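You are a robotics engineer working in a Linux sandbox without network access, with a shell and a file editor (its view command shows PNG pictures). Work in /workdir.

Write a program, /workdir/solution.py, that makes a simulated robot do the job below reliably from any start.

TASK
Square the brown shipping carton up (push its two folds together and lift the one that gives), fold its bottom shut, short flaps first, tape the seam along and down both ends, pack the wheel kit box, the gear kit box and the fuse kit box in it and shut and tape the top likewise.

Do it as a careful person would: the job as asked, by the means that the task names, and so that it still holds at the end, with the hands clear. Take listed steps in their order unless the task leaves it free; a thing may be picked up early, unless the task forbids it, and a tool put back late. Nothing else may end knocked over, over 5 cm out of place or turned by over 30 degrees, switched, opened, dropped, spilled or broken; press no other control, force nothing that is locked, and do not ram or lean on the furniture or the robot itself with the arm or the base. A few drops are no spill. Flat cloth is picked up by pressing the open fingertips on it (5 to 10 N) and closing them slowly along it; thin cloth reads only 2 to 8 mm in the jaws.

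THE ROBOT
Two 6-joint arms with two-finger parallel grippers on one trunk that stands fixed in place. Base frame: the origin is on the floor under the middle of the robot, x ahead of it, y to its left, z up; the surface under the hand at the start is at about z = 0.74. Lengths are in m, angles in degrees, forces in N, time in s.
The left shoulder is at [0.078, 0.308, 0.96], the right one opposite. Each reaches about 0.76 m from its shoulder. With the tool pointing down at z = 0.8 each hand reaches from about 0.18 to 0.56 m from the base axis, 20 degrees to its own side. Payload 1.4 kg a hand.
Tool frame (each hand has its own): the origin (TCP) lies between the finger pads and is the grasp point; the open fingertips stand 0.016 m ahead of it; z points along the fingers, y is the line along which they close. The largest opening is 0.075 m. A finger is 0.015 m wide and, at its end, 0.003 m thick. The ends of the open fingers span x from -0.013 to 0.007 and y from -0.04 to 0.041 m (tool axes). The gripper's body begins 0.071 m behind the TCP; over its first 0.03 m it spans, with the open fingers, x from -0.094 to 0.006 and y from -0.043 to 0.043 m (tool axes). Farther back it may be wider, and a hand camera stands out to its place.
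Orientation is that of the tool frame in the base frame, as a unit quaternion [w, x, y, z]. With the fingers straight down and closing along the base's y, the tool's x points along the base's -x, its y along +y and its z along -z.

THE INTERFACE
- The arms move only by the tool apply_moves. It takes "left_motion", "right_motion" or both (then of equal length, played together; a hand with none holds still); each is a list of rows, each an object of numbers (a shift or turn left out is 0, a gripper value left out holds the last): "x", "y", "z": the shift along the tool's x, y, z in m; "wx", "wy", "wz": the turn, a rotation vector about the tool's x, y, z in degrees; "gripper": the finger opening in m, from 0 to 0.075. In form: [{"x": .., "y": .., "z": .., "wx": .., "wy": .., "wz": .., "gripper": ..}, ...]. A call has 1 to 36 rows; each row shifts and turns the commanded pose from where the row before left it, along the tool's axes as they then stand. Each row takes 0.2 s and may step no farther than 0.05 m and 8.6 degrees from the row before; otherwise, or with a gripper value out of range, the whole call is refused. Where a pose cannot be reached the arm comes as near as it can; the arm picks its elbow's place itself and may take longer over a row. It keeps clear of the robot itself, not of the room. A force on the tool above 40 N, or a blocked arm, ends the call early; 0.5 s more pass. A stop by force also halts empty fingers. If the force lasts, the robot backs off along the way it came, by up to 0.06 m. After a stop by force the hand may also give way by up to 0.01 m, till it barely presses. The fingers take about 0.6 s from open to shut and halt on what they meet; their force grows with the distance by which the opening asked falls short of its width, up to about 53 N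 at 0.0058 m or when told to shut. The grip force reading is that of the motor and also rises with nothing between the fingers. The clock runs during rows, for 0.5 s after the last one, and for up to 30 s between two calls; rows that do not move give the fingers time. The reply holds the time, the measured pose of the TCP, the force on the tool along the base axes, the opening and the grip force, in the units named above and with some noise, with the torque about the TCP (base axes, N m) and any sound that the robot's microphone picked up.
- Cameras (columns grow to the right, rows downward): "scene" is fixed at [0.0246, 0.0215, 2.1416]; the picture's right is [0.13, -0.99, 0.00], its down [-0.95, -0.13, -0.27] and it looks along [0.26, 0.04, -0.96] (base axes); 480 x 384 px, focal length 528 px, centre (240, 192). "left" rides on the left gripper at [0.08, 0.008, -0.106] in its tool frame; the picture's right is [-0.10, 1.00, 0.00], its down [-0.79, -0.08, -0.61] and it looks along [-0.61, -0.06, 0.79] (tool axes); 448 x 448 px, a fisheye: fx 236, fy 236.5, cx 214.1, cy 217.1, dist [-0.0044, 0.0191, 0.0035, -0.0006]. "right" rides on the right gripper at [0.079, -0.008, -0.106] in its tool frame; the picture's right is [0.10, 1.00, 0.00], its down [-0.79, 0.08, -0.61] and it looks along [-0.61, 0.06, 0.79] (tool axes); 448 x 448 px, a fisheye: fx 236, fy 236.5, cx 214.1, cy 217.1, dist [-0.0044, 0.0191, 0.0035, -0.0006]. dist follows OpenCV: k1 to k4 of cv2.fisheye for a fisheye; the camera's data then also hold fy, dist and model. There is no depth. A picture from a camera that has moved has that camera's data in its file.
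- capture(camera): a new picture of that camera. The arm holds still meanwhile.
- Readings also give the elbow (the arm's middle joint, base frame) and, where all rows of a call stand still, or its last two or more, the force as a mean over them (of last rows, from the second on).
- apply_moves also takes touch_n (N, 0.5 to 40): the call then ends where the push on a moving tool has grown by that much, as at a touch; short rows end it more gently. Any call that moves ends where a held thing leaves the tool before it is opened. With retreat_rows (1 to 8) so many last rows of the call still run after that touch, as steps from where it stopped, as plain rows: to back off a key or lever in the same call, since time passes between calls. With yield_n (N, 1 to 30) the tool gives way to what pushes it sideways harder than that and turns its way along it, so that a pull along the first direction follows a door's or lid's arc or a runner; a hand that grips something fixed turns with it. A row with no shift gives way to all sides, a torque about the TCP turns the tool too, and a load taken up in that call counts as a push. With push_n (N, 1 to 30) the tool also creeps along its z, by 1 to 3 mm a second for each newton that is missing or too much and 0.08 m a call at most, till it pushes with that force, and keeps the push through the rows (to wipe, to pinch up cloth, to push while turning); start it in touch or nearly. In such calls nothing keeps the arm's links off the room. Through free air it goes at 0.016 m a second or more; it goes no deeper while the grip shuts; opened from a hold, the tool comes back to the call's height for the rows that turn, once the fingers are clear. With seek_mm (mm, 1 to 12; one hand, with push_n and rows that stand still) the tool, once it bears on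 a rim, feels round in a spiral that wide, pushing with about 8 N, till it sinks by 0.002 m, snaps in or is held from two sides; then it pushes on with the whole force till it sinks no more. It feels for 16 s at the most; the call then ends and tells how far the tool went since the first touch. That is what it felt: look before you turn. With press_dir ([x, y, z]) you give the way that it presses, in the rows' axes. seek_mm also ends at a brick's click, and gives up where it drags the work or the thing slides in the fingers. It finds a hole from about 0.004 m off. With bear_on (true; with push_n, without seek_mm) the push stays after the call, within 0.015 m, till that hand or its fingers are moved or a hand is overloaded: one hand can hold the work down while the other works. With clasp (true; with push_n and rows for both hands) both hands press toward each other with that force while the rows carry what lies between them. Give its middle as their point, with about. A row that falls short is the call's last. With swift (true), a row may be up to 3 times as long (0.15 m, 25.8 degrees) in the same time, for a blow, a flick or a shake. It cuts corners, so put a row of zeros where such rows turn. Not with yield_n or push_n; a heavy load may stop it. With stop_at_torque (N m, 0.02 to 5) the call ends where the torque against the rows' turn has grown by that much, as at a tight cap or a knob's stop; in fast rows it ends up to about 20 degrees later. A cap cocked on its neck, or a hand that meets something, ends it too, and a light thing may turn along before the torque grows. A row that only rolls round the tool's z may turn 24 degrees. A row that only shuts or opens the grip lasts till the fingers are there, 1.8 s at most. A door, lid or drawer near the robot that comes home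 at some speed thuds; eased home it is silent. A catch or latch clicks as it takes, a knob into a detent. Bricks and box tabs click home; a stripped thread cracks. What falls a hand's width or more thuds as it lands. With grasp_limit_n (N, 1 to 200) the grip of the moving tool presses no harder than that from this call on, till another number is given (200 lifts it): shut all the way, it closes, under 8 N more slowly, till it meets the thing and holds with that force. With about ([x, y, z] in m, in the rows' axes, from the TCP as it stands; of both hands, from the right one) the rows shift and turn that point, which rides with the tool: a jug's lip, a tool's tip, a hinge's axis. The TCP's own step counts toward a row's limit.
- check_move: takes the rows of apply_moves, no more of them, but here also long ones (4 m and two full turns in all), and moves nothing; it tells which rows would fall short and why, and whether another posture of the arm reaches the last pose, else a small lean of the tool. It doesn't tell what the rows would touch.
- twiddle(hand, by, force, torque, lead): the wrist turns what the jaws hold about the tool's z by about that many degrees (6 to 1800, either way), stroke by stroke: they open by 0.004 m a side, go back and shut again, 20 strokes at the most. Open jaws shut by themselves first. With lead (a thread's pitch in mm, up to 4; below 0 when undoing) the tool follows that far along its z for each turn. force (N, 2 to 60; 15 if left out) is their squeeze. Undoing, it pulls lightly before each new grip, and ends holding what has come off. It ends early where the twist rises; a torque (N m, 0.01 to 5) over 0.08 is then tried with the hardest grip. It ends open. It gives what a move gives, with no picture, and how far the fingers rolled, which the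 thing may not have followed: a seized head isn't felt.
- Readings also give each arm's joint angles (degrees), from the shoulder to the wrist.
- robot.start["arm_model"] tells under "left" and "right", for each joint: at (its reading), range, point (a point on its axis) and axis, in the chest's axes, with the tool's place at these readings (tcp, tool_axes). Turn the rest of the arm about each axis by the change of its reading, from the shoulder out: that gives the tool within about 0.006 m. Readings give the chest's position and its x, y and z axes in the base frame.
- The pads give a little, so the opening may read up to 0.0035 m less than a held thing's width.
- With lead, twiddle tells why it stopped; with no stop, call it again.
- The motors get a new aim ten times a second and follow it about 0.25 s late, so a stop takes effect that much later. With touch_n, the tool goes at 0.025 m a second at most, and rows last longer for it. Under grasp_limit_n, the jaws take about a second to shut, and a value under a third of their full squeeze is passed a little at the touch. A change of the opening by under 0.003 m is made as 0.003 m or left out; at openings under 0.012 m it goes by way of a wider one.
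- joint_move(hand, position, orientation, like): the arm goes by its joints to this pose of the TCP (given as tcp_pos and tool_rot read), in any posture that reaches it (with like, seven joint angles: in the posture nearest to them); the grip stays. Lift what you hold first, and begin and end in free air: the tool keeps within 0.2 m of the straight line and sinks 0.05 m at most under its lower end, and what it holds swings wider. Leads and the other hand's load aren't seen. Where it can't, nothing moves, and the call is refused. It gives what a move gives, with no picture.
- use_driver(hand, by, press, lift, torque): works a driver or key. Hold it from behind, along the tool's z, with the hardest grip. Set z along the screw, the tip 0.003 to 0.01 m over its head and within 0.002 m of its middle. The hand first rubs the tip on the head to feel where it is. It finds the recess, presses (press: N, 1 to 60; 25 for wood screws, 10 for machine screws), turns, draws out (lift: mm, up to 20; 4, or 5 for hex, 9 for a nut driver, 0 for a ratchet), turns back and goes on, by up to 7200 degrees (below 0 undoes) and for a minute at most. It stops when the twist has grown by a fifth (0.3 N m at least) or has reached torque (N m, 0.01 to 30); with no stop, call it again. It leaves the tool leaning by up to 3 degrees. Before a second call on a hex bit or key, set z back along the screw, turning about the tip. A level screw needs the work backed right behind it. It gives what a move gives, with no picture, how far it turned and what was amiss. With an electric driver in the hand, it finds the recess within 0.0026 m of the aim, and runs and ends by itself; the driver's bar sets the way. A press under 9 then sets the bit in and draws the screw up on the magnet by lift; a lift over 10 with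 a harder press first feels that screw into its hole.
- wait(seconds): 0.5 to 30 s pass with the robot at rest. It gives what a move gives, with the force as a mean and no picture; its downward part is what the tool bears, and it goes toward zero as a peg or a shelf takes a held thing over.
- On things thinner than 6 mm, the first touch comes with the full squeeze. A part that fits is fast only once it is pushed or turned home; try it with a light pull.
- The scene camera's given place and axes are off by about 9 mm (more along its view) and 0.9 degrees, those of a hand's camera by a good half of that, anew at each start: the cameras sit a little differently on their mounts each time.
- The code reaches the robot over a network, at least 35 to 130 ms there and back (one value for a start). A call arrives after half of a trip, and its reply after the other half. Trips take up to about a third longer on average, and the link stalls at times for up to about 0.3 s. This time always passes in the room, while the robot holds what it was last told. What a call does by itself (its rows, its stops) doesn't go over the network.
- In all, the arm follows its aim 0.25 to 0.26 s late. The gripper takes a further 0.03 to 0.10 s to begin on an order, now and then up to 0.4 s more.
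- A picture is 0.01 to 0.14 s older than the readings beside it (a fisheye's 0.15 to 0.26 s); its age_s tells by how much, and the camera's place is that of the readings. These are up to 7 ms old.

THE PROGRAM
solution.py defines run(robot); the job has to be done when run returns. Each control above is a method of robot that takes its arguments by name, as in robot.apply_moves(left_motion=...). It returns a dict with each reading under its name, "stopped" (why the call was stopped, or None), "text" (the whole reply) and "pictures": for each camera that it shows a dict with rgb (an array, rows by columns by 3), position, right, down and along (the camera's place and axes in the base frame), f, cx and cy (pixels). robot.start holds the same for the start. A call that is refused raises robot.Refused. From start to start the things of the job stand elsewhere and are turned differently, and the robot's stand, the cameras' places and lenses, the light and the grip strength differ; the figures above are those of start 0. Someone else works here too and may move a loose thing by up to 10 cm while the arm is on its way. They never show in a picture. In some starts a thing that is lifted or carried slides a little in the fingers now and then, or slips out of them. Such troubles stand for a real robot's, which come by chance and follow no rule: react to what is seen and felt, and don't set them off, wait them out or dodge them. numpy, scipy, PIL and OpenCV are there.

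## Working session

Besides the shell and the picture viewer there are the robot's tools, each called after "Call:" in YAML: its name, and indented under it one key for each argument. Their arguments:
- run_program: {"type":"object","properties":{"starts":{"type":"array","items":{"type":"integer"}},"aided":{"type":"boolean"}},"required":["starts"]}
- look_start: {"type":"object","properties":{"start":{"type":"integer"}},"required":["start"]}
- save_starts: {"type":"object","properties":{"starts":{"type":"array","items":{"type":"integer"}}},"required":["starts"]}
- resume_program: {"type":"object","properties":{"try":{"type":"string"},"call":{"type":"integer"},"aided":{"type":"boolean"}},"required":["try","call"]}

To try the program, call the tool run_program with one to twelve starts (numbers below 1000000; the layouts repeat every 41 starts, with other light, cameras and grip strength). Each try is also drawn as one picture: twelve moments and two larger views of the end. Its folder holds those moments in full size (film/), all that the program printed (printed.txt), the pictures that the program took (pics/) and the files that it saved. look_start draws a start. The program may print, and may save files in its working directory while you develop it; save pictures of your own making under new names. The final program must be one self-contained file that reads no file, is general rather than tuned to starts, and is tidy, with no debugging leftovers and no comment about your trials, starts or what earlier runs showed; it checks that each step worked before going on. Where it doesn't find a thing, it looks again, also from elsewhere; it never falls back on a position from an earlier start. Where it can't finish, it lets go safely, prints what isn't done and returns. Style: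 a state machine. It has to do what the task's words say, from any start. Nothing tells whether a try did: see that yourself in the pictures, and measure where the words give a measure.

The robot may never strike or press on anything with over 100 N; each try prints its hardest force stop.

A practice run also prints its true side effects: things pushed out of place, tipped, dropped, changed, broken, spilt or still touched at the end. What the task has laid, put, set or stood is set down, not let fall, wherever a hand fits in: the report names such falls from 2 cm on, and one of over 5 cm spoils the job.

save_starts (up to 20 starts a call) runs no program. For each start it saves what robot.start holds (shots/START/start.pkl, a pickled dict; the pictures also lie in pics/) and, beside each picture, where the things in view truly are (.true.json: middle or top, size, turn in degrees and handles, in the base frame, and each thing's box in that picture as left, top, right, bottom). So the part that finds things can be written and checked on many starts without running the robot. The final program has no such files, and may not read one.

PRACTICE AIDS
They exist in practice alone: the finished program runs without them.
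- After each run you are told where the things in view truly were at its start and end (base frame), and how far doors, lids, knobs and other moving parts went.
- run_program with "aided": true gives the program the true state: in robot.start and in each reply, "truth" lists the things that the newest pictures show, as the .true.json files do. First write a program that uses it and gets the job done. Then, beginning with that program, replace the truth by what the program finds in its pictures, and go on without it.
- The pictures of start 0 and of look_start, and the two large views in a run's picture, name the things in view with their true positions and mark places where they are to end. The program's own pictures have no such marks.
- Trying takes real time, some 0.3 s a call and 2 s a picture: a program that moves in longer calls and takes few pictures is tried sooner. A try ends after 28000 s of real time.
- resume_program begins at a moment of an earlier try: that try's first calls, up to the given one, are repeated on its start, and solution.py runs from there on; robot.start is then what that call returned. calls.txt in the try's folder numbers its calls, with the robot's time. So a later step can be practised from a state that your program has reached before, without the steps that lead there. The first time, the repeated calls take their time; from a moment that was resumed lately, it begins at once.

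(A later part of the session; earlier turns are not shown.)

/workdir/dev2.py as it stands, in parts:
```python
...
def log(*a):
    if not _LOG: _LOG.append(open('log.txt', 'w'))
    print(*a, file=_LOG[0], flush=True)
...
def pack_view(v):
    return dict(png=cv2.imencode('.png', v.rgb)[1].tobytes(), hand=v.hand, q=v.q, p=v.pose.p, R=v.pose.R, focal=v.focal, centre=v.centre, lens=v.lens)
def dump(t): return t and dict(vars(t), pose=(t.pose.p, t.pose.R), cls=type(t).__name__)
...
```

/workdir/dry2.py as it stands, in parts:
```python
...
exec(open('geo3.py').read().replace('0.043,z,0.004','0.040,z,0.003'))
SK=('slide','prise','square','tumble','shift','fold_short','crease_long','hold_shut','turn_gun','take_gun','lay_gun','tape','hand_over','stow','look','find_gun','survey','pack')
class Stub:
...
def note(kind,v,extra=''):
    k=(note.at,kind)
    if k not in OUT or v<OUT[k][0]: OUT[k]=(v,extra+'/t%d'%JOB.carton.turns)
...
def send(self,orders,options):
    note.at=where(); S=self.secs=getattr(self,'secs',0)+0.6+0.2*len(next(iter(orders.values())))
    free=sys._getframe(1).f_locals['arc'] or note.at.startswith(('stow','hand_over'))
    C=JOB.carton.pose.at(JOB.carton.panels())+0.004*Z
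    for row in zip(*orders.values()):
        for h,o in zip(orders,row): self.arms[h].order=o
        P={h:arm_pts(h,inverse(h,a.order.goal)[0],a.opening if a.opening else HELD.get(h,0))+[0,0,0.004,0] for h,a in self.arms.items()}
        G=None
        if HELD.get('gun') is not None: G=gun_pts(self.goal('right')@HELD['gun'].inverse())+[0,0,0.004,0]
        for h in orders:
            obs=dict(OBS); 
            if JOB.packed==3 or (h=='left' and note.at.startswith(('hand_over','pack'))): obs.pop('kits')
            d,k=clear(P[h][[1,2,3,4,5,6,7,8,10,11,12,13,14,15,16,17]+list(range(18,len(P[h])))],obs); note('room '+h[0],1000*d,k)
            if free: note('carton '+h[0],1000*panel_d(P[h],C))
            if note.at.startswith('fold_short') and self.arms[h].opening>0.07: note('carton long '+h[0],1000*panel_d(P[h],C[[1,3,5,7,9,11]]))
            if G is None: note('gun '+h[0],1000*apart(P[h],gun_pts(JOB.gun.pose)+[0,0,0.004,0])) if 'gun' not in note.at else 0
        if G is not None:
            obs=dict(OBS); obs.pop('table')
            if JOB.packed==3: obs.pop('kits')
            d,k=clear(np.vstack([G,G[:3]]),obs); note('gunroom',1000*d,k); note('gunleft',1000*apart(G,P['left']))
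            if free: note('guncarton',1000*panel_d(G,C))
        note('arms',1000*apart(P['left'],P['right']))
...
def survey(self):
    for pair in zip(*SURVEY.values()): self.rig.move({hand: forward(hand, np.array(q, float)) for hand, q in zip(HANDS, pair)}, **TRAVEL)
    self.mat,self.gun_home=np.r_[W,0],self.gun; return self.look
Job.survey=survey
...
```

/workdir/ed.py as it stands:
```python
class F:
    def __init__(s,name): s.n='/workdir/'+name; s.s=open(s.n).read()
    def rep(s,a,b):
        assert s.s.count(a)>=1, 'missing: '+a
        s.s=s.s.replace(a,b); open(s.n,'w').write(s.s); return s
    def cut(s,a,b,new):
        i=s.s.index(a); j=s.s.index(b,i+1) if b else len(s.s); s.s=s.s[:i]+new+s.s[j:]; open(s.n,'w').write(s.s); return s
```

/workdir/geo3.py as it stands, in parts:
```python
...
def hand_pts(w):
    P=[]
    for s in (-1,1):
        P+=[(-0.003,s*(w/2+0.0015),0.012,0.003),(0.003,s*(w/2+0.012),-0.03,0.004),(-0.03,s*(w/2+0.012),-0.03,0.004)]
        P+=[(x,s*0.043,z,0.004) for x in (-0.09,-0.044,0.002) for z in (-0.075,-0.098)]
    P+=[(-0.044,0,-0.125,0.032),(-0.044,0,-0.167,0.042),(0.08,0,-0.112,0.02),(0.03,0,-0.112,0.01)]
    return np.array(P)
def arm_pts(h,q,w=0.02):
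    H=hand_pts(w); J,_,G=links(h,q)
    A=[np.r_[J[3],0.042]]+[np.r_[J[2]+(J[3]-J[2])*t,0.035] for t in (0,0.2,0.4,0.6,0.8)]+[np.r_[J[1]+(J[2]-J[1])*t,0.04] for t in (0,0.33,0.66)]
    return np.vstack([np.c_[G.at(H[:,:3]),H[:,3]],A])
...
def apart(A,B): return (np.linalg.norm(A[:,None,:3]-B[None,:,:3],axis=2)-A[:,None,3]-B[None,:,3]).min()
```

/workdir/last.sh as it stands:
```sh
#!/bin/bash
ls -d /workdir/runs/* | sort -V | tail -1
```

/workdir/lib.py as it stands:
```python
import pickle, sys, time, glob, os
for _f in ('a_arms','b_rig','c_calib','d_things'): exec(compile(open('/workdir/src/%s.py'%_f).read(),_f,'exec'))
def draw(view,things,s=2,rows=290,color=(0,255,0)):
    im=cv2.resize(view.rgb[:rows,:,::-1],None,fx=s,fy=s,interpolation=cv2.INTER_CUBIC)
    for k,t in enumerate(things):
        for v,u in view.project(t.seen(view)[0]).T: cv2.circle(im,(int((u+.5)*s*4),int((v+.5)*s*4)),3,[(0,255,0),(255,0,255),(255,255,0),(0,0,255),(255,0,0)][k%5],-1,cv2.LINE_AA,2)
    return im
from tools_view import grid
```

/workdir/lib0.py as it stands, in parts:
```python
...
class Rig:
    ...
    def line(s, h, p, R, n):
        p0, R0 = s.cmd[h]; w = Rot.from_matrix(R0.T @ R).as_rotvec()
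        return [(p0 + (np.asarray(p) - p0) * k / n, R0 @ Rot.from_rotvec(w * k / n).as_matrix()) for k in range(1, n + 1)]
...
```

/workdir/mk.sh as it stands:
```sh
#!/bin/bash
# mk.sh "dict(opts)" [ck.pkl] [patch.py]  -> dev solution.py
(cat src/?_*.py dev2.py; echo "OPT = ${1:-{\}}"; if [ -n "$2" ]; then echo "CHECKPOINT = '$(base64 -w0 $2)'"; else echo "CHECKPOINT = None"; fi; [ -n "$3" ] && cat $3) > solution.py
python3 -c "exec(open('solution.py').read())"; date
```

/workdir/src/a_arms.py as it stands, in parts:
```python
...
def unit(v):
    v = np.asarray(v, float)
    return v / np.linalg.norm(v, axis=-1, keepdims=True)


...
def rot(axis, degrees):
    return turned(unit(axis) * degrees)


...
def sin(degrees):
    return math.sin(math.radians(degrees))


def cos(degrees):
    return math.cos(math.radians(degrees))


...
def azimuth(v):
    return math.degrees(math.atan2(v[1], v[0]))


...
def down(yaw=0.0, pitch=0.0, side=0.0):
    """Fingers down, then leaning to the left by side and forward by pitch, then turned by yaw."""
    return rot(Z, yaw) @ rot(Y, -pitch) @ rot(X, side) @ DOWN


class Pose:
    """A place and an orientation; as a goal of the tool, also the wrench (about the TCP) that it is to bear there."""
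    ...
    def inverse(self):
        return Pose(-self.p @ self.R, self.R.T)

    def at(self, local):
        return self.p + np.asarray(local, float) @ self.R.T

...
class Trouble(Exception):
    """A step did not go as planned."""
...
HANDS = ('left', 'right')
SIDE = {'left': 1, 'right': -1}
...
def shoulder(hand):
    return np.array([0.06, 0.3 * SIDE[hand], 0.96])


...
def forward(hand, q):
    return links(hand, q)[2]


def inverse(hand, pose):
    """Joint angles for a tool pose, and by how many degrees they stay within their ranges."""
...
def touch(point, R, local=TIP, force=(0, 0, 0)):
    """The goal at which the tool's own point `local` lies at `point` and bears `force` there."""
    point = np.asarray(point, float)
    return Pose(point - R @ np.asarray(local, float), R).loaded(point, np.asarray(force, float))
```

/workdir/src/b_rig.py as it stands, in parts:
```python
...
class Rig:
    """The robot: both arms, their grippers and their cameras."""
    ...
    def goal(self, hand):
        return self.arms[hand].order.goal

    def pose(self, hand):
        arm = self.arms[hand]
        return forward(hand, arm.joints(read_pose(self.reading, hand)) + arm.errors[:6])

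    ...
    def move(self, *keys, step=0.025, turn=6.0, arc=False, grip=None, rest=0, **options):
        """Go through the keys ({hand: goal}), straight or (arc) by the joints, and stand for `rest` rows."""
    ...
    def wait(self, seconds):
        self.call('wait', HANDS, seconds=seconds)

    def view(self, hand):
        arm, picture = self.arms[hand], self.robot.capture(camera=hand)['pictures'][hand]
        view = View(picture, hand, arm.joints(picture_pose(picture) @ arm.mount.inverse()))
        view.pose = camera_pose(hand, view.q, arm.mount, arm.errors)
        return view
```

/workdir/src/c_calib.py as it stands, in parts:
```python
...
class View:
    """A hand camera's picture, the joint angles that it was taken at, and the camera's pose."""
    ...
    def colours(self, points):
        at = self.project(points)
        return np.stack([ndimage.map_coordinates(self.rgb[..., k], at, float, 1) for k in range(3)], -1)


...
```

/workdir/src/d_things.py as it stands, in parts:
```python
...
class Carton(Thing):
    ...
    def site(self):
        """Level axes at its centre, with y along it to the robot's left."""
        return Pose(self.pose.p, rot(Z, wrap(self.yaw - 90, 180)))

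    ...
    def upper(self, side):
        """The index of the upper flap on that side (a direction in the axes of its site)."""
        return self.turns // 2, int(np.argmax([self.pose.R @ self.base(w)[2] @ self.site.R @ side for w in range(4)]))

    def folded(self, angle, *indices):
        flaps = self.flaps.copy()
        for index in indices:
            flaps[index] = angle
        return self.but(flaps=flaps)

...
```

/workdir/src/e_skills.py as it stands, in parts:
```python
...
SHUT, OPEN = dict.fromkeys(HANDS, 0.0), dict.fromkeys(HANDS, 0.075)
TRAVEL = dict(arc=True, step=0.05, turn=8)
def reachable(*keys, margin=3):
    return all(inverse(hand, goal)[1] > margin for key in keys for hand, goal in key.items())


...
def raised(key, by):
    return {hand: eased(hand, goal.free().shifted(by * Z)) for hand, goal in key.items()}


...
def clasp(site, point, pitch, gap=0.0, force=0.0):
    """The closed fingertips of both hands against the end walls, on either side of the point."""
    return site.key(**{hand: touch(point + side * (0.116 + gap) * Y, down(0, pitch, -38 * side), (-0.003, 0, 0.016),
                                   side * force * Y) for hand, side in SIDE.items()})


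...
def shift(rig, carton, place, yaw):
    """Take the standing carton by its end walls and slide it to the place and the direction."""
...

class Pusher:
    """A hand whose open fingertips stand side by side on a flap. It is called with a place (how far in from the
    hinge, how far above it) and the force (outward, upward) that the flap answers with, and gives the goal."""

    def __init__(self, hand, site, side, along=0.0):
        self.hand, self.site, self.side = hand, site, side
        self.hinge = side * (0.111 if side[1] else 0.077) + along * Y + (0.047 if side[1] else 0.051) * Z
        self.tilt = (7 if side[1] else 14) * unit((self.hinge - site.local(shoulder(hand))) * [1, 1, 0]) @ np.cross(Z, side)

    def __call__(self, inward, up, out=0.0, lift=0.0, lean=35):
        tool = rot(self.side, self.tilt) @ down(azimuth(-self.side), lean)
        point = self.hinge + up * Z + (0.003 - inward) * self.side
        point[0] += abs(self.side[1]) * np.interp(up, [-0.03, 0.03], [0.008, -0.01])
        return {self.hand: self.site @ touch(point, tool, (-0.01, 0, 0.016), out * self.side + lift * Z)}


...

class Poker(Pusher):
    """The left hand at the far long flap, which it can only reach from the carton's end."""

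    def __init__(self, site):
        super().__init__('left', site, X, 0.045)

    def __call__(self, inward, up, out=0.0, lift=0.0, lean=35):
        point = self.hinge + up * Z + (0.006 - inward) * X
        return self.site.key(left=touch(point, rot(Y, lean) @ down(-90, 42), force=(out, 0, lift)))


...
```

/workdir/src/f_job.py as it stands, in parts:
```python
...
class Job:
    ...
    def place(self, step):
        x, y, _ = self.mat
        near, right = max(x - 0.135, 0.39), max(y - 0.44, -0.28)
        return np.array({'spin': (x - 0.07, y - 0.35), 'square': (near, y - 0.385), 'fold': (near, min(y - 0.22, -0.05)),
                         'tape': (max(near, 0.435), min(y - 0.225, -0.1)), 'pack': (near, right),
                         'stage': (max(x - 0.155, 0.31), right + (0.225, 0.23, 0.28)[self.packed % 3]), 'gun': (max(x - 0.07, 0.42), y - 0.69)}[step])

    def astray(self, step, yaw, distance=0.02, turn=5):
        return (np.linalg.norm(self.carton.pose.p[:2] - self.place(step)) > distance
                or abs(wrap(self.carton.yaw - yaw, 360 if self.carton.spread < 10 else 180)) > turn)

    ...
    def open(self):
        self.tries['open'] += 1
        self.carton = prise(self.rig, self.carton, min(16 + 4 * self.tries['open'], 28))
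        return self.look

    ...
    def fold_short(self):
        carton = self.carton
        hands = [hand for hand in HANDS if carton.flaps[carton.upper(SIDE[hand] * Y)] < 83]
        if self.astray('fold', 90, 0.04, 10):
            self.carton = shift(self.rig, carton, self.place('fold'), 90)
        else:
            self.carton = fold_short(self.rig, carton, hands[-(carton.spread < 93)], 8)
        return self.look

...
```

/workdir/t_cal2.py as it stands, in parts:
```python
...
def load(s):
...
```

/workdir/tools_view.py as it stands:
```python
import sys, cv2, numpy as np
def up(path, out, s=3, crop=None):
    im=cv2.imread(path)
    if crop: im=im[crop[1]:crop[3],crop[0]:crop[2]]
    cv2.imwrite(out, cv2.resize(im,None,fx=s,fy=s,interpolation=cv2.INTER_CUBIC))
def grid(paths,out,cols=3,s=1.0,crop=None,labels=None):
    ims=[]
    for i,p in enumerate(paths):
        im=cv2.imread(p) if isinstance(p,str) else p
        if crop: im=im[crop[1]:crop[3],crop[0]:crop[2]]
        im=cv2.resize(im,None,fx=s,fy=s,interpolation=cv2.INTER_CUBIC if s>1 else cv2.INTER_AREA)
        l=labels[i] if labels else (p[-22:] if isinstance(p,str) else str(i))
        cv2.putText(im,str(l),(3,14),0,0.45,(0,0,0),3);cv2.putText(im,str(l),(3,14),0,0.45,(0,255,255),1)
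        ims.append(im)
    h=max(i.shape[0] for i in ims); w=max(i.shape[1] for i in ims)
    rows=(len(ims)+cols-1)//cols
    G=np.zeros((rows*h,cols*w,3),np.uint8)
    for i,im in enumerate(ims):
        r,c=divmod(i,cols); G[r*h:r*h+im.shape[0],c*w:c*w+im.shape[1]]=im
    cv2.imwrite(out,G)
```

Call:
resume_program:
  try: "runs/045_start32"
  call: 72
  aided: true

```text
start 32: the program ran to its end; ended at 254 s after 45 calls; force stops 0; side effects: none; picture: runs/049_start32/film.png
truly, at the start (base frame, m): brown shipping carton middle [0.425, -0.16, 0.742], turned -90.0 degrees; wheel kit box middle [0.425, 0.185, 0.765], turned -90.0 degrees; brown shipping carton inside top [0.38, -0.16, 0.818], turned -90.0 degrees; gear kit box middle [0.517, 0.185, 0.768], turned -90.0 degrees; fuse kit box middle [0.337, 0.185, 0.762], turned -90.0 degrees; oak board middle [0.35, 0.44, 0.865], turned -90.0 degrees; battery lead middle [0.444, 0.623, 0.854], turned -90.0 degrees; brown shipping carton back wall middle [0.425, -0.31, 0.751], turned to 178.0 degrees (shut 90.0, open 0.0); battery lead middle [0.48, 0.623, 0.854], turned -90.0 degrees; brown shipping carton back bottom flap middle [0.336, -0.31, 0.751], turned to 0.0 degrees (shut 90.0, open 0.0); sanding block middle [0.51, 0.4, 0.865], turned -90.0 degrees; brown shipping carton back top flap middle [0.514, -0.31, 0.751], turned to 0.0 degrees (shut 90.0, open 0.0); brown shipping carton front bottom flap middle [0.336, -0.16, 0.742], turned to 0.0 degrees (shut 90.0, open 0.0); brown shipping carton left wall middle [0.425, -0.125, 0.748], turned to 2.0 degrees (shut 90.0, open 0.0); brown shipping carton left bottom flap middle [0.34, -0.125, 0.748], turned to 0.0 degrees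 (shut 90.0, open 0.0); brown shipping carton front top flap middle [0.514, -0.16, 0.742], turned to 0.0 degrees (shut 90.0, open 0.0)
truly, at the end (base frame, m): brown shipping carton middle [0.399, -0.091, 0.866], turned -15.0 degrees; wheel kit box middle [0.425, 0.185, 0.765], turned -90.0 degrees; brown shipping carton inside top [0.419, -0.017, 0.911], turned -15.0 degrees; gear kit box middle [0.517, 0.185, 0.768], turned -90.0 degrees; fuse kit box middle [0.337, 0.185, 0.762], turned -90.0 degrees; brown shipping carton left bottom flap middle [0.346, -0.008, 0.951], turned to 1.3 degrees (shut 90.0, open 0.0); brown shipping carton front bottom flap middle [0.399, -0.091, 0.955], turned to -0.1 degrees (shut 90.0, open 0.0); brown shipping carton left wall middle [0.346, -0.007, 0.866], turned to 59.2 degrees (shut 90.0, open 0.0); brown shipping carton back bottom flap middle [0.508, 0.019, 0.955], turned to -2.6 degrees (shut 90.0, open 0.0); brown shipping carton right bottom flap middle [0.557, -0.062, 0.951], turned to 9.3 degrees (shut 90.0, open 0.0); brown shipping carton left top flap middle [0.345, -0.007, 0.782], turned to -0.7 degrees (shut 90.0, open 0.0); brown shipping carton back wall middle [0.507, 0.017, 0.866], turned to 120.8 degrees (shut 90.0, open 0.0); brown shipping carton front top flap middle [0.399, -0.091, 0.778], turned to 0.9 degrees (shut 90.0, open 0.0); brown shipping carton right wall middle [0.561, -0.066, 0.866], turned to 59.2 degrees (shut 90.0, open 0.0); brown shipping carton back top flap middle [0.507, 0.017, 0.778], turned to 0.0 degrees (shut 90.0, open 0.0); order board middle [0.425, 0.185, 0.744], turned -90.0 degrees
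truly, parts that move: brown shipping carton back wall turns from 90 (shut) to 0 (open) degrees: 178 at the start, 79.4 to 178 on the way, 120.8 at the end; brown shipping carton back bottom flap turns from 90 (shut) to 0 (open) degrees: 0 at the start, -3.6 to 0 on the way, -2.6 at the end; brown shipping carton back top flap turns from 90 (shut) to 0 (open) degrees: 0 at the start, -0.2 to 3.6 on the way, 0 at the end; brown shipping carton front bottom flap turns from 90 (shut) to 0 (open) degrees: 0 at the start, -2.3 to 0.6 on the way, -0.1 at the end; brown shipping carton left wall turns from 90 (shut) to 0 (open) degrees: 2 at the start, 2 to 100.6 on the way, 59.2 at the end; brown shipping carton left bottom flap turns from 90 (shut) to 0 (open) degrees: 0 at the start, 0 to 2.8 on the way, 1.3 at the end; brown shipping carton front top flap turns from 90 (shut) to 0 (open) degrees: 0 at the start, -1.9 to 1.8 on the way, 0.9 at the end; brown shipping carton right bottom flap turns from 90 (shut) to 0 (open) degrees: -0 at the start, -0 to 27.1 on the way, 9.3 at the end
```

```bash
cd /workdir; cat > lg2.sh <<'E'
#!/bin/bash
# lg2.sh regex [run] : short log plus the call lines that match
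d=${2:-$(./last.sh)}; awk -v r="$1" '!/^  \. /||$0~r' $d/log.txt | sed 's/^ *\. //;s/^ *//' | cut -c1-170
E
chmod +x lg2.sh; ./lg2.sh 'fold_short:14|crease_long:5|hold_shut:2|tape:'
```

```text
== fold_short #72 t149
#76 fold_short:14 r p[0.400 -0.142 0.909] e[4 3 47] er[3 -3 -2] F[-2 2 26] ff[0 5 2] g75
#76 fold_short:14 l p[0.306 0.007 0.962] e[5 2 0] er[0 -1 0] F[0 -4 3] ff[0 -5 0] g3
peek fold_short:14 [0.382 -0.021 0.862] y93 t1 sp100 [0 0 27 -2][2 3 0 -1]
r Car [0.375 -0.014 0.862] y92 t1 sp94 [0 0 13 -1]- e[-6 -2] -1 s-4 f[0 0 77 1] fit0.13
== fold_short #84 t178
#88 fold_short:14 l p[0.377 0.118 0.849] e[-2 31 -14] er[6 2 3] F[7 -4 0] ff[0 -5 2] g75
#88 fold_short:14 r p[0.298 -0.074 0.966] e[-3 -2 4] er[1 0 1] F[1 2 6] ff[0 5 0] g3
peek fold_short:14 [0.341 -0.087 0.863] y95 t1 sp34 [1 -3 6 0]-
r Car [0.344 -0.080 0.862] y94 t1 sp56 [1 -2 8 0]- e[9 32] 2 s34 f[89 2 5 -1] fit0.09
== fold_short #96 t208
r Car [0.387 -0.054 0.862] y117 t1 sp55 [1 -3 9 0]- e[9 14] -16 s1 f[0 1 -2 0] fit0.04
== fold_short #103 t222
r Car [0.405 -0.052 0.862] y137 t1 sp54 [1 -4 9 0]- e[-42 -3] -56 s1 f[0 0 0 0] fit-0.03
== fold_short #110 t237
r Car [0.447 -0.041 0.862] y164 t1 sp59 [1 -3 9 0]- e[-84 11] -79 s-5 f[0 -1 0 0] fit0.03
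== fold_short #117 t254
!! [('state', 1353), ('fold_short', 1171), ('shift', 850), ('move', 269), ('orders', 209)] Trouble('the left hand cannot reach [ 0.29 -0.    1.01]')
== end #117 t254
```

```bash
cd /workdir; cat runs/049_start32/calls.txt | sed -n '88,104p' | cut -c1-150; sed -n 1,22p runs/049_start32/log.txt | cut -c5-150; ls runs/049_start32/film;  python3 -c "
from tools_view import *
import glob
p=sorted(glob.glob('runs/049_start32/film/*'))[:6]
grid(p,'v/a.png',3,2,(120,70,420,290),None)"
```

```text
88 191.9 s apply_moves
89 192.1 s capture
90 200.7 s wait
91 203.5 s apply_moves
92 204.5 s apply_moves
93 205.9 s apply_moves
94 208.3 s apply_moves
95 208.5 s capture
96 208.6 s capture
97 212.2 s apply_moves
98 214.0 s apply_moves
99 218.0 s apply_moves
100 219.9 s apply_moves
101 222.5 s apply_moves
102 222.6 s capture
103 222.7 s capture
104 226.2 s apply_moves
old_short #72 t149
#73 fold_short:11 r p[0.385 -0.206 1.022] e[2 -1 -1] er[0 1 -2] F[-5 1 -4] ff[0 0 0] g75
#73 fold_short:11 l p[0.303 0.007 1.018] e[2 2 -4] er[1 0 2] F[-6 2 -5] ff[0 0 0] g40
#74 fold_short:12 r p[0.386 -0.205 0.964] e[3 0 1] er[0 0 0] F[5 0 2] ff[0 0 0] g75
#74 fold_short:12 l p[0.302 0.003 0.960] e[1 -1 -2] er[0 0 0] F[-1 0 3] ff[0 0 0] g40
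#76 fold_short:14 r p[0.400 -0.142 0.909] e[4 3 47] er[3 -3 -2] F[-2 2 26] ff[0 5 2] g75
#76 fold_short:14 l p[0.306 0.007 0.962] e[5 2 0] er[0 -1 0] F[0 -4 3] ff[0 -5 0] g3
eek fold_short:14 [0.382 -0.021 0.862] y93 t1 sp100 [0 0 27 -2][2 3 0 -1]
#79 fold_short:16 r p[0.388 -0.129 0.960] e[11 -11 5] er[-2 -3 -1] F[1 -2 -2] ff[0 0 0] g75
#79 fold_short:16 l p[0.300 0.009 0.960] e[-1 5 -2] er[1 0 -1] F[-2 4 1] ff[0 0 0] g3
#81 fold_short:18 r p[0.384 -0.152 1.028] e[4 1 3] er[0 -1 0] F[-5 0 -4] ff[0 0 0] g75
#81 fold_short:18 l p[0.304 0.001 1.019] e[3 -3 -2] er[-1 -1 -1] F[-2 2 -3] ff[0 0 0] g40
#82 look:2 l p[0.281 0.057 1.058] e[2 1 2] er[0 -1 0] F[3 -2 4] ff[0 0 0] g75
#82 look:2 r p[0.313 -0.163 1.059] e[1 0 3] er[0 0 0] F[4 0 4] ff[0 0 0] g75
Car [0.375 -0.014 0.862] y92 t1 sp94 [0 0 13 -1]- e[-6 -2] -1 s-4 f[0 0 77 1] fit0.13
old_short #84 t178
#85 fold_short:11 l p[0.361 0.145 1.021] e[2 1 -2] er[1 0 2] F[-6 0 -5] ff[0 0 0] g75
#85 fold_short:11 r p[0.300 -0.073 1.021] e[-1 -1 0] er[0 1 0] F[-6 -2 -5] ff[0 0 0] g40
#86 fold_short:12 l p[0.360 0.142 0.961] e[1 -1 -2] er[0 0 0] F[5 -2 2] ff[0 0 0] g75
#86 fold_short:12 r p[0.301 -0.072 0.965] e[0 0 4] er[0 -1 1] F[1 0 3] ff[0 0 0] g40
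#88 fold_short:14 l p[0.377 0.118 0.849] e[-2 31 -14] er[6 2 3] F[7 -4 0] ff[0 -5 2] g75
#88 fold_short:14 r p[0.298 -0.074 0.966] e[-3 -2 4] er[1 0 1] F[1 2 6] ff[0 5 0] g3
00_149s.png
01_161s.png
02_161s.png
03_170s.png
04_182s.png
05_192s.png
06_192s.png
07_203s.png
08_218s.png
09_233s.png
10_249s.png
11_254s.png
```

View /workdir/v/a.png

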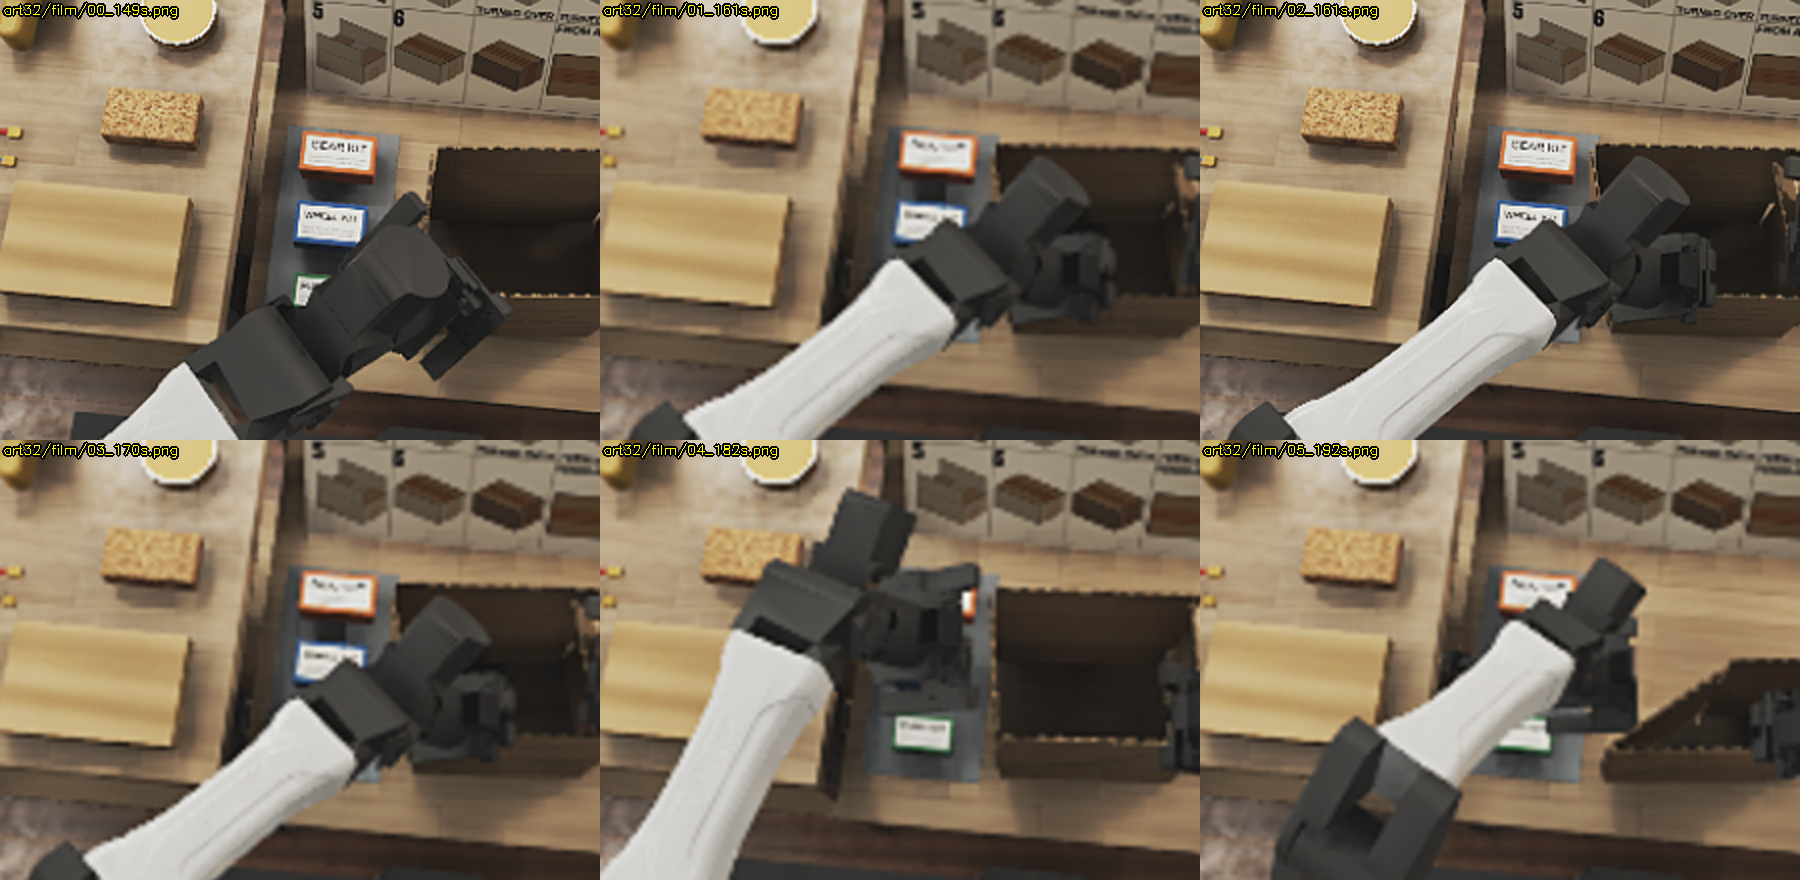

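```bash
cd /workdir; export OMP_NUM_THREADS=1
cat > pt/p2.py <<'E'
def fold_short(rig, carton, hand, hold):
    L = Pose((0.30, 0.30, 1.10), down(-90, 50)); out = []
    for k, (R, g) in enumerate(((down(0, 0), 0.0), (down(80, 0), 0.0), (down(80, 0), 0.055))):
        cam = L @ rig.arms['left'].mount
        rig.move({'left': L}, grip={'left': 0.075}, **TRAVEL)
        rig.move({'right': Pose((0.30, 0.10, 1.07), rot(Z, 0) @ R)}, grip={'right': g}, rest=2, **TRAVEL)
        out.append((pack_view(rig.view('left')), rig.pose('right').p, rig.pose('right').R))
    pickle.dump(out, open('hand.pkl', 'wb'))
    raise Trouble('end')
E
python3 - <<'E'
from lib import *
for L in (Pose((0.33, 0.22, 1.12), down(-90, 60)),Pose((0.30, 0.30, 1.10), down(-90, 50)),Pose((0.33, 0.2, 1.05), down(-90, 70))):
    print(inverse('left',L))
for R in (down(0,0),down(80,0)):
  for p in ((0.33,0.0,1.03),(0.33,-0.03,1.03)): print(inverse('right',Pose(p,R)))
E
```

```text
(array([  -8.91772161,    8.13044097,   74.3886048 ,  112.51015514,
         31.17869121, -107.42318437]), np.float64(-25.010155141625162))
(array([ -22.50116125,    7.24987625,   76.54780016,  120.7194203 ,
         44.9497355 , -122.79930477]), np.float64(-33.219420297604515))
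(array([  -8.75847798,    6.41519615,   98.68590362,   97.60125601,
         21.76154677, -114.24963206]), np.float64(-10.101256005147334))
(array([ 43.69380791,  53.14845637,  13.76      , 113.09154363,
        90.        ,  43.69380791]), np.float64(-25.5915436250517))
(array([ 40.69133508,  38.46784217,  40.99244253, 100.5397153 ,
        90.        ,  40.69133508]), np.float64(-13.039715299801514))
(array([ 51.03871216,  53.62543804,  13.76      , 112.61456196,
        90.        , -28.96128784]), np.float64(-25.1145619604451))
(array([ 48.45610935,  40.53728195,  37.40209371, 102.06062434,
        90.        , -31.54389065]), np.float64(-14.560624344947982))
```

```bash
cd /workdir; export OMP_NUM_THREADS=1; python3 - <<'E'
from lib import *
exec(open('geo3.py').read())
st=pickle.load(open('shots/32/start.pkl','rb')); rig=Rig(type('R',(),dict(start=st)))
rng=np.random.default_rng(0); res=[]
mount=rig.arms['left'].mount; S=unit([-0.12,0,1])
for k in range(30000):
    R=down(rng.uniform(-30,120),rng.uniform(0,90),rng.uniform(-40,40)); P=Pose((rng.uniform(0.3,0.5),rng.uniform(-0.1,0.15),rng.uniform(1.03,1.2)),R)
    qr,m=inverse('right',P)
    if m<8: continue
    s=rng.choice([-1,1]); d=s*R[:,1]; tgt=P.at((-0.02,0,-0.03))
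    x=unit(np.cross(d,rng.normal(size=3))); RL=np.column_stack([x,np.cross(d,x),d])@rot(Y,7)
    L=Pose(tgt-RL@(mount.p+0.19*S),RL); ql,ml=inverse('left',L)
    if ml<8 or L.p[2]<1.03: continue
    A,Bq=arm_pts('left',ql,0.075),arm_pts('right',qr,0.06)
    res.append((min(ml,m),apart(A,Bq),A[:,2].min(),np.round(ql),np.round(qr)))
res=[r for r in res if r[1]>0.02]; res.sort(key=lambda r:-r[0]); print(len(res)); [print(r) for r in res[:4]]
E
```

```text
1008
(np.float64(65.35974142777219), np.float64(0.027403162221556556), np.float64(0.96), array([ 36., -21.,  96.,  22.,  81.,  31.]), array([ 37., -12., 106.,   7.,  78.,  -1.]))
(np.float64(62.23214099424112), np.float64(0.05335958938922057), np.float64(0.96), array([ 17., -14., 100.,  12.,  65.,  52.]), array([33.,  4., 94.,  1., 69., -1.]))
(np.float64(62.12431623269785), np.float64(0.02074257090817525), np.float64(0.96), array([35., -7., 91.,  6., 70., -7.]), array([30., -1., 95.,  7., 87., -7.]))
(np.float64(61.01786324016665), np.float64(0.02568972866438906), np.float64(0.96), array([ 41., -16., 100.,   5.,  87.,  39.]), array([ 27.,  -9.,  93.,  26.,  70., -13.]))
```

```bash
cd /workdir; export OMP_NUM_THREADS=1; cat > pt/p2.py <<'E'
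def fold_short(rig, carton, hand, hold):
    out = []
    rig.move({'left': forward('left', np.array([17., -14, 100, 12, 65, 52])), 'right': forward('right', np.array([33., 4, 94, 1, 69, -1]))}, grip=SHUT, rest=2, **TRAVEL)
    for roll, g in ((-1, 0.0), (85, 0.0), (85, 0.055)):
        rig.move({'right': forward('right', np.array([33., 4, 94, 1, 69, roll]))}, grip={'right': g}, rest=4, **TRAVEL)
        out.append((pack_view(rig.view('left')), rig.pose('right').p, rig.pose('right').R))
    pickle.dump(out, open('hand.pkl', 'wb'))
    raise Trouble('end')
E
./mk.sh "dict(truth='Carton')" runs/045_start32/ck_72.pkl pt/p2.py
cat >> lib.py <<'E'
def unpack(d):
    v=View.__new__(View); v.rgb=cv2.imdecode(np.frombuffer(d['png'],np.uint8),1); v.hand=d['hand']; v.q=d['q']; v.pose=Pose(d['p'],d['R']); v.focal,v.centre,v.lens=d['focal'],d['centre'],d['lens']; return v
def thing(d):
    if d is None: return None
    c=globals()[d['cls']]; t=c.__new__(c); vars(t).update(d); t.pose=Pose(*d['pose']); return t
E
```

```text
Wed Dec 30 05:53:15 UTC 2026
```

Call:
resume_program:
  try: "runs/045_start32"
  call: 72

```text
start 32: the program ran to its end; ended at 160 s after 7 calls; force stops 0; side effects: none; picture: runs/050_start32/film.png
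truly, at the start (base frame, m): brown shipping carton middle [0.425, -0.16, 0.742], turned -90.0 degrees; wheel kit box middle [0.425, 0.185, 0.765], turned -90.0 degrees; brown shipping carton inside top [0.38, -0.16, 0.818], turned -90.0 degrees; gear kit box middle [0.517, 0.185, 0.768], turned -90.0 degrees; fuse kit box middle [0.337, 0.185, 0.762], turned -90.0 degrees; oak board middle [0.35, 0.44, 0.865], turned -90.0 degrees; battery lead middle [0.444, 0.623, 0.854], turned -90.0 degrees; brown shipping carton back wall middle [0.425, -0.31, 0.751], turned to 178.0 degrees (shut 90.0, open 0.0); battery lead middle [0.48, 0.623, 0.854], turned -90.0 degrees; brown shipping carton back bottom flap middle [0.336, -0.31, 0.751], turned to 0.0 degrees (shut 90.0, open 0.0); sanding block middle [0.51, 0.4, 0.865], turned -90.0 degrees; brown shipping carton back top flap middle [0.514, -0.31, 0.751], turned to 0.0 degrees (shut 90.0, open 0.0); brown shipping carton front bottom flap middle [0.336, -0.16, 0.742], turned to 0.0 degrees (shut 90.0, open 0.0); brown shipping carton left wall middle [0.425, -0.125, 0.748], turned to 2.0 degrees (shut 90.0, open 0.0); brown shipping carton left bottom flap middle [0.34, -0.125, 0.748], turned to 0.0 degrees (shut 90.0, open 0.0); brown shipping carton front top flap middle [0.514, -0.16, 0.742], turned to 0.0 degrees (shut 90.0, open 0.0)
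truly, at the end (base frame, m): brown shipping carton middle [0.311, -0.043, 0.866], turned -85.0 degrees; wheel kit box middle [0.425, 0.185, 0.765], turned -90.0 degrees; gear kit box middle [0.517, 0.185, 0.768], turned -90.0 degrees; fuse kit box middle [0.337, 0.185, 0.762], turned -90.0 degrees; brown shipping carton left bottom flap middle [0.379, 0.068, 0.951], turned to 0.0 degrees (shut 90.0, open 0.0); brown shipping carton back bottom flap middle [0.464, -0.043, 0.955], turned to 0.0 degrees (shut 90.0, open 0.0); brown shipping carton front bottom flap middle [0.311, -0.043, 0.955], turned to 0.0 degrees (shut 90.0, open 0.0); brown shipping carton right bottom flap middle [0.396, -0.155, 0.951], turned to -0.0 degrees (shut 90.0, open 0.0); brown shipping carton left wall middle [0.379, 0.068, 0.866], turned to 85.2 degrees (shut 90.0, open 0.0); brown shipping carton back wall middle [0.464, -0.043, 0.866], turned to 94.8 degrees (shut 90.0, open 0.0); brown shipping carton right wall middle [0.396, -0.155, 0.866], turned to 85.2 degrees (shut 90.0, open 0.0)
truly, parts that move: brown shipping carton back wall turns from 90 (shut) to 0 (open) degrees: 178 at the start, 94.8 to 178 on the way, 94.8 at the end; brown shipping carton back bottom flap turns from 90 (shut) to 0 (open) degrees: 0 at the start, 0 to 0 on the way, 0 at the end; brown shipping carton back top flap turns from 90 (shut) to 0 (open) degrees: 0 at the start, 0 to 0.7 on the way, 0.7 at the end; brown shipping carton front bottom flap turns from 90 (shut) to 0 (open) degrees: 0 at the start, 0 to 0 on the way, 0 at the end; brown shipping carton left wall turns from 90 (shut) to 0 (open) degrees: 2 at the start, 2 to 85.2 on the way, 85.2 at the end; brown shipping carton left bottom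 flap turns from 90 (shut) to 0 (open) degrees: 0 at the start, 0 to 0 on the way, 0 at the end; brown shipping carton front top flap turns from 90 (shut) to 0 (open) degrees: 0 at the start, 0 to 0.7 on the way, 0.7 at the end; brown shipping carton right bottom flap turns from 90 (shut) to 0 (open) degrees: -0 at the start, -0 to -0 on the way, -0 at the end
```

```bash
cd /workdir; export OMP_NUM_THREADS=1; python3 - <<'E'
from lib import *
import subprocess
d=subprocess.check_output('./last.sh').decode().strip(); out=[]
for k,(v,p,R) in enumerate(pickle.load(open(d+'/hand.pkl','rb'))):
    v=unpack(v); P=Pose(p,R); a,z=np.meshgrid(np.arange(-0.11,0.06,0.0004),np.arange(-0.12,0.04,0.0004))
    pts=np.stack([a,0*a,z],-1) if k==0 else np.stack([0*a-0.003+np.minimum(z,0)*0.3,a+0.025,z],-1)
    im=np.clip(255*(v.colours(P.at(pts))/255)**0.6,0,255).astype(np.uint8)[...,::-1].copy()
    for t in np.arange(-0.12,0.06,0.02):
        u=int((t+0.11-(0.025 if k else 0))/0.0004); w=int((t+0.12)/0.0004)
        cv2.line(im,(u,0),(u,400),(0,255,0),1); cv2.line(im,(0,w),(425,w),(0,255,0),1); cv2.putText(im,'%d'%round(t*1000),(u+2,395),0,0.35,(0,0,255)); cv2.putText(im,'%d'%round(t*1000),(0,w-2),0,0.35,(0,0,255))
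    out.append(im)
cv2.imwrite('v/a.png',np.hstack(out))
E
```

```text
(no output)
```

View /workdir/v/a.png

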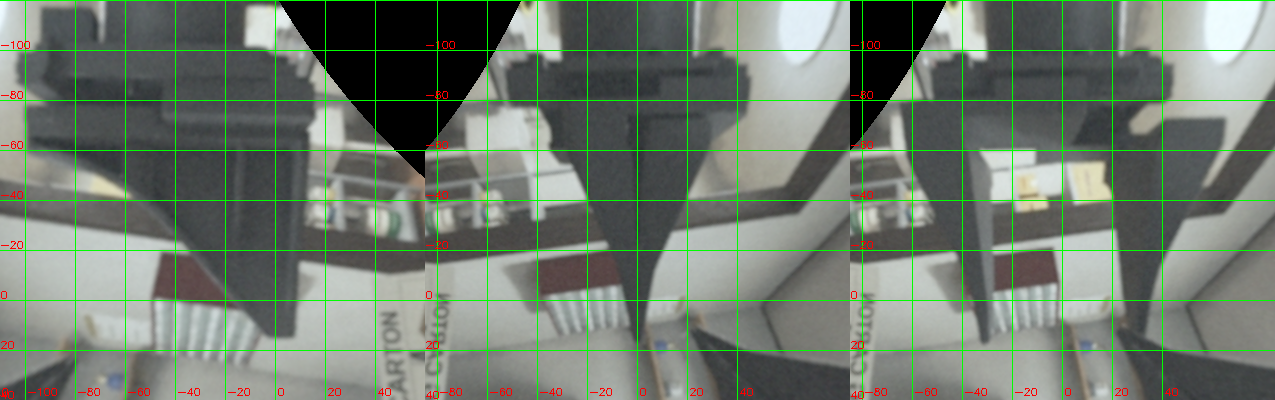

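```bash
cd /workdir; export OMP_NUM_THREADS=1
python3 - <<'E'
from ed import F
f=F('src/e_skills.py')
f.cut("class Pusher:", "class Poker", '''def on_short_flap(site, hand, angle, radius, lean, shank=0.0, push=0.0, press=0.0):
    """The shut fingers on the short flap of their side, at that radius, with their tips or (shank) that far up their
    slanting edge. They push across the flap and press toward its hinge."""
    side = SIDE[hand] * Y
    along, across = cos(angle) * Z - sin(angle) * side, sin(angle) * Z + cos(angle) * side
    point = 0.111 * side + 0.047 * Z + radius * along + 0.002 * across
    local = (np.interp(angle, [60, 130], [-0.008, 0.007]) - shank * sin(40), 0, 0.016 - shank * cos(40))
    goals = [site @ touch(point, rot(Y, -tilt) @ down(-90 * SIDE[hand], lean), local, push * across + press * along)
             for tilt in range(4, 41, 3)]
    return {hand: next((goal for goal in goals if reachable({hand: goal}, margin=6)), goals[-1])}


def crease_short(rig, carton, hand):
    """Fold a short flap down level. It is pushed from above: squeezed from end to end, the open tube would collapse."""
    other, flap = HANDS[hand == 'left'], functools.partial(on_short_flap, carton.site, hand)

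    def brace(gap, force=0.0):
        return {other: clasp(carton.site, 0.03 * Z, 15, gap, force)[other]}

    rig.move(raised(flap(-5, 0.075, 0, 0.025), 0.04) | raised(brace(0.03), 0.09), grip=SHUT, **TRAVEL)
    rig.move(flap(-5, 0.085, 0, 0.025) | brace(0.01), step=0.02)
    strokes = [(0, 0.075, 0, 0.025, 1, 2), (15, 0.075, 0, 0.025, 3.5, 4), (30, 0.075, 0, 0.022, 5, 4),
               (45, 0.075, 0, 0.018, 5, 2), (60, 0.06, 5, 0, 5), (85, 0.06, 15, 0, 5)]
    rig.move(*(flap(*stroke) | brace(-0.002, 1) for stroke in strokes), step=0.008, rest=3)
    rig.move(flap(50, 0.062, 15) | brace(0.01), flap(15, 0.11, 25) | raised(brace(0.03), 0.09), step=0.02)
    return carton.folded(50, carton.upper(SIDE[hand] * Y))


def overfold_short(rig, carton, hold):
    """Bend both short flaps deep into the carton, so that they spring back no farther than to level."""
    def both(*stroke):
        return on_short_flap(carton.site, 'left', *stroke) | on_short_flap(carton.site, 'right', *stroke)

    rig.move(both(10, 0.11, 35), grip=SHUT, **TRAVEL)
    rig.move(both(25, 0.062, 35), both(55, 0.06, 35, 0, 1.5), both(90, 0.058, 35, 0, 4.5), both(115, 0.055, 30, 0, 5),
             both(135, 0.052, 24, 0, 5.5), both(152, 0.05, 20, 0, 6), step=0.01)
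    rig.wait(hold)
    rig.move(both(125, 0.052, 27), both(90, 0.058, 35), both(45, 0.062, 35), both(10, 0.11, 35), step=0.015)
    return carton.folded(90, carton.upper(Y), carton.upper(-Y))


class Pusher:
    """A hand whose open fingertips stand side by side on a flap. It is called with a place (how far in from the
    hinge, how far above it) and the force (outward, upward) that the flap answers with, and gives the goal."""

    def __init__(self, hand, site, side, along=0.0):
        self.hand, self.site, self.side = hand, site, side
        self.hinge = side * 0.077 + along * Y + 0.051 * Z
        self.tilt = 14 * unit((self.hinge - site.local(shoulder(hand))) * [1, 1, 0]) @ np.cross(Z, side)

    def __call__(self, inward, up, out=0.0, lift=0.0, lean=35):
        tool = rot(self.side, self.tilt) @ down(azimuth(-self.side), lean)
        point = self.hinge + up * Z + (0.003 - inward) * self.side
        return {self.hand: self.site @ touch(point, tool, (-0.01, 0, 0.016), out * self.side + lift * Z)}


CREASE = [(0, 0.058, 1.5, 0), (0.02, 0.058, 4, 0), (0.04, 0.055, 7, 0), (0.05, 0.042, 4.5, 2), (0.058, 0.026, 3, 3),
          (0.06, 0.006, 1, 4)]


''')
F('src/f_job.py').cut("        hands = [hand for hand in HANDS if carton.flaps[carton.upper(SIDE[hand] * Y)] < 83]", "        return self.look", '''        fresh = [hand for hand in HANDS if carton.flaps[carton.upper(SIDE[hand] * Y)] < 30]
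        if self.astray('fold', 90, 0.04, 10):
            self.carton = shift(self.rig, carton, self.place('fold'), 90)
        elif fresh:
            self.carton = crease_short(self.rig, carton, fresh[-1])
        else:
            self.carton = overfold_short(self.rig, carton, 8)
''')
F('dry2.py').rep("'fold_short','crease_long'","'crease_short','overfold_short','crease_long'").rep("note.at.startswith('fold_short') and self.arms[h].opening>0.07","'_short' in note.at")
F('geo3.py').rep("(-0.03,s*(w/2+0.012),-0.03,0.004)]","(-0.04,s*(w/2+0.012),-0.03,0.004),(-0.07,s*(w/2+0.015),-0.055,0.004),(0.003,s*(w/2+0.026),-0.068,0.004)]")
F('dry2.py').rep("P[h][[1,2,3,4,5,6,7,8,10,11,12,13,14,15,16,17]+list(range(18,len(P[h])))]","np.delete(P[h],[0,11],0)")
E
python3 dry2.py 32,6,19,2,28,0,8,14,23,39 '_short|crease_long'; python3 - <<'E'
from lib import *
exec(open('src/e_skills.py').read())
for x,y in ((0.39,-0.05),(0.44,-0.135),(0.39,-0.135)):
  s=Pose((x,y,0.862),np.eye(3))
  for h in HANDS: print(x,y,h,[round(math.degrees(math.asin(on_short_flap(s,h,*k)[h].R[0,2]))) for k in [(0, 0.075, 0, 0.025),(30, 0.075, 0, 0.022),(60, 0.06, 5),(85,0.06,15),(152,.05,20)]])
E
```

```text
secs 701.2000000000032 745.4000000000037
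0.39 -0.05 left [4, 7, 4, 4, 4]
0.39 -0.05 right [4, 4, 4, 4, 4]
0.44 -0.135 left [19, 28, 25, 13, 4]
0.44 -0.135 right [4, 4, 4, 4, 4]
0.39 -0.135 left [13, 19, 16, 4, 4]
0.39 -0.135 right [4, 4, 4, 4, 4]
```

```bash
cd /workdir; export OMP_NUM_THREADS=1; ./mk.sh "dict(truth='Carton', stop='job.rig.robot.n>160 or job.taped or abs(job.carton.spread-90)>12', peek='crease_short:11\$|overfold_short:6|hold_shut:2|tape:(7|13|14)\$')" runs/045_start32/ck_72.pkl
```

```text
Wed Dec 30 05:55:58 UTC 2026
```

Call:
resume_program:
  try: "runs/045_start32"
  call: 72
  aided: true

```text
start 32: the program ran to its end; ended at 337 s after 89 calls; force stops 0; side effects: none; picture: runs/051_start32/film.png
truly, at the start (base frame, m): brown shipping carton middle [0.425, -0.16, 0.742], turned -90.0 degrees; wheel kit box middle [0.425, 0.185, 0.765], turned -90.0 degrees; brown shipping carton inside top [0.38, -0.16, 0.818], turned -90.0 degrees; gear kit box middle [0.517, 0.185, 0.768], turned -90.0 degrees; fuse kit box middle [0.337, 0.185, 0.762], turned -90.0 degrees; oak board middle [0.35, 0.44, 0.865], turned -90.0 degrees; battery lead middle [0.444, 0.623, 0.854], turned -90.0 degrees; brown shipping carton back wall middle [0.425, -0.31, 0.751], turned to 178.0 degrees (shut 90.0, open 0.0); battery lead middle [0.48, 0.623, 0.854], turned -90.0 degrees; brown shipping carton back bottom flap middle [0.336, -0.31, 0.751], turned to 0.0 degrees (shut 90.0, open 0.0); sanding block middle [0.51, 0.4, 0.865], turned -90.0 degrees; brown shipping carton back top flap middle [0.514, -0.31, 0.751], turned to 0.0 degrees (shut 90.0, open 0.0); brown shipping carton front bottom flap middle [0.336, -0.16, 0.742], turned to 0.0 degrees (shut 90.0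, open 0.0); brown shipping carton left wall middle [0.425, -0.125, 0.748], turned to 2.0 degrees (shut 90.0, open 0.0); brown shipping carton left bottom flap middle [0.34, -0.125, 0.748], turned to 0.0 degrees (shut 90.0, open 0.0); brown shipping carton front top flap middle [0.514, -0.16, 0.742], turned to 0.0 degrees (shut 90.0, open 0.0)
truly, at the end (base frame, m): brown shipping carton middle [0.41, -0.114, 0.866], turned -63.0 degrees; wheel kit box middle [0.425, 0.185, 0.765], turned -90.0 degrees; brown shipping carton inside top [0.479, -0.079, 0.911], turned -63.0 degrees; gear kit box middle [0.517, 0.185, 0.768], turned -90.0 degrees; fuse kit box middle [0.337, 0.185, 0.762], turned -90.0 degrees; brown shipping carton front bottom flap middle [0.437, -0.1, 0.941], turned to 51.6 degrees (shut 90.0, open 0.0); brown shipping carton left bottom flap middle [0.445, -0.016, 0.908], turned to 96.8 degrees (shut 90.0, open 0.0); brown shipping carton left wall middle [0.43, 0.018, 0.866], turned to 87.7 degrees (shut 90.0, open 0.0); brown shipping carton right bottom flap middle [0.514, -0.147, 0.909], turned to 96.0 degrees (shut 90.0, open 0.0); brown shipping carton back bottom flap middle [0.54, -0.055, 0.953], turned to 17.6 degrees (shut 90.0, open 0.0); brown shipping carton right wall middle [0.53, -0.182, 0.866], turned to 87.7 degrees (shut 90.0, open 0.0); brown shipping carton left top flap middle [0.429, 0.019, 0.781], turned to -1.2 degrees (shut 90.0, open 0.0); brown shipping carton back wall middle [0.55, -0.05, 0.866], turned to 92.3 degrees (shut 90.0, open 0.0); brown shipping carton front top flap middle [0.409, -0.114, 0.778], turned to -0.3 degrees (shut 90.0, open 0.0); brown shipping carton right top flap middle [0.529, -0.181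, 0.781], turned to 1.4 degrees (shut 90.0, open 0.0); brown shipping carton back top flap middle [0.545, -0.052, 0.777], turned to 8.0 degrees (shut 90.0, open 0.0)
truly, parts that move: brown shipping carton back wall turns from 90 (shut) to 0 (open) degrees: 178 at the start, 91.1 to 178 on the way, 92.3 at the end; brown shipping carton back bottom flap turns from 90 (shut) to 0 (open) degrees: 0 at the start, -4.7 to 31.7 on the way, 17.6 at the end; brown shipping carton back top flap turns from 90 (shut) to 0 (open) degrees: 0 at the start, 0 to 18.3 on the way, 8 at the end; brown shipping carton front bottom flap turns from 90 (shut) to 0 (open) degrees: 0 at the start, -1.7 to 90.5 on the way, 51.6 at the end; brown shipping carton left wall turns from 90 (shut) to 0 (open) degrees: 2 at the start, 2 to 88.9 on the way, 87.7 at the end; brown shipping carton left bottom flap turns from 90 (shut) to 0 (open) degrees: 0 at the start, 0 to 160.8 on the way, 96.8 at the end; brown shipping carton front top flap turns from 90 (shut) to 0 (open) degrees: 0 at the start, -4.5 to 0.7 on the way, -0.3 at the end; brown shipping carton right bottom flap turns from 90 (shut) to 0 (open) degrees: -0 at the start, -0 to 159.6 on the way, 96 at the end
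```

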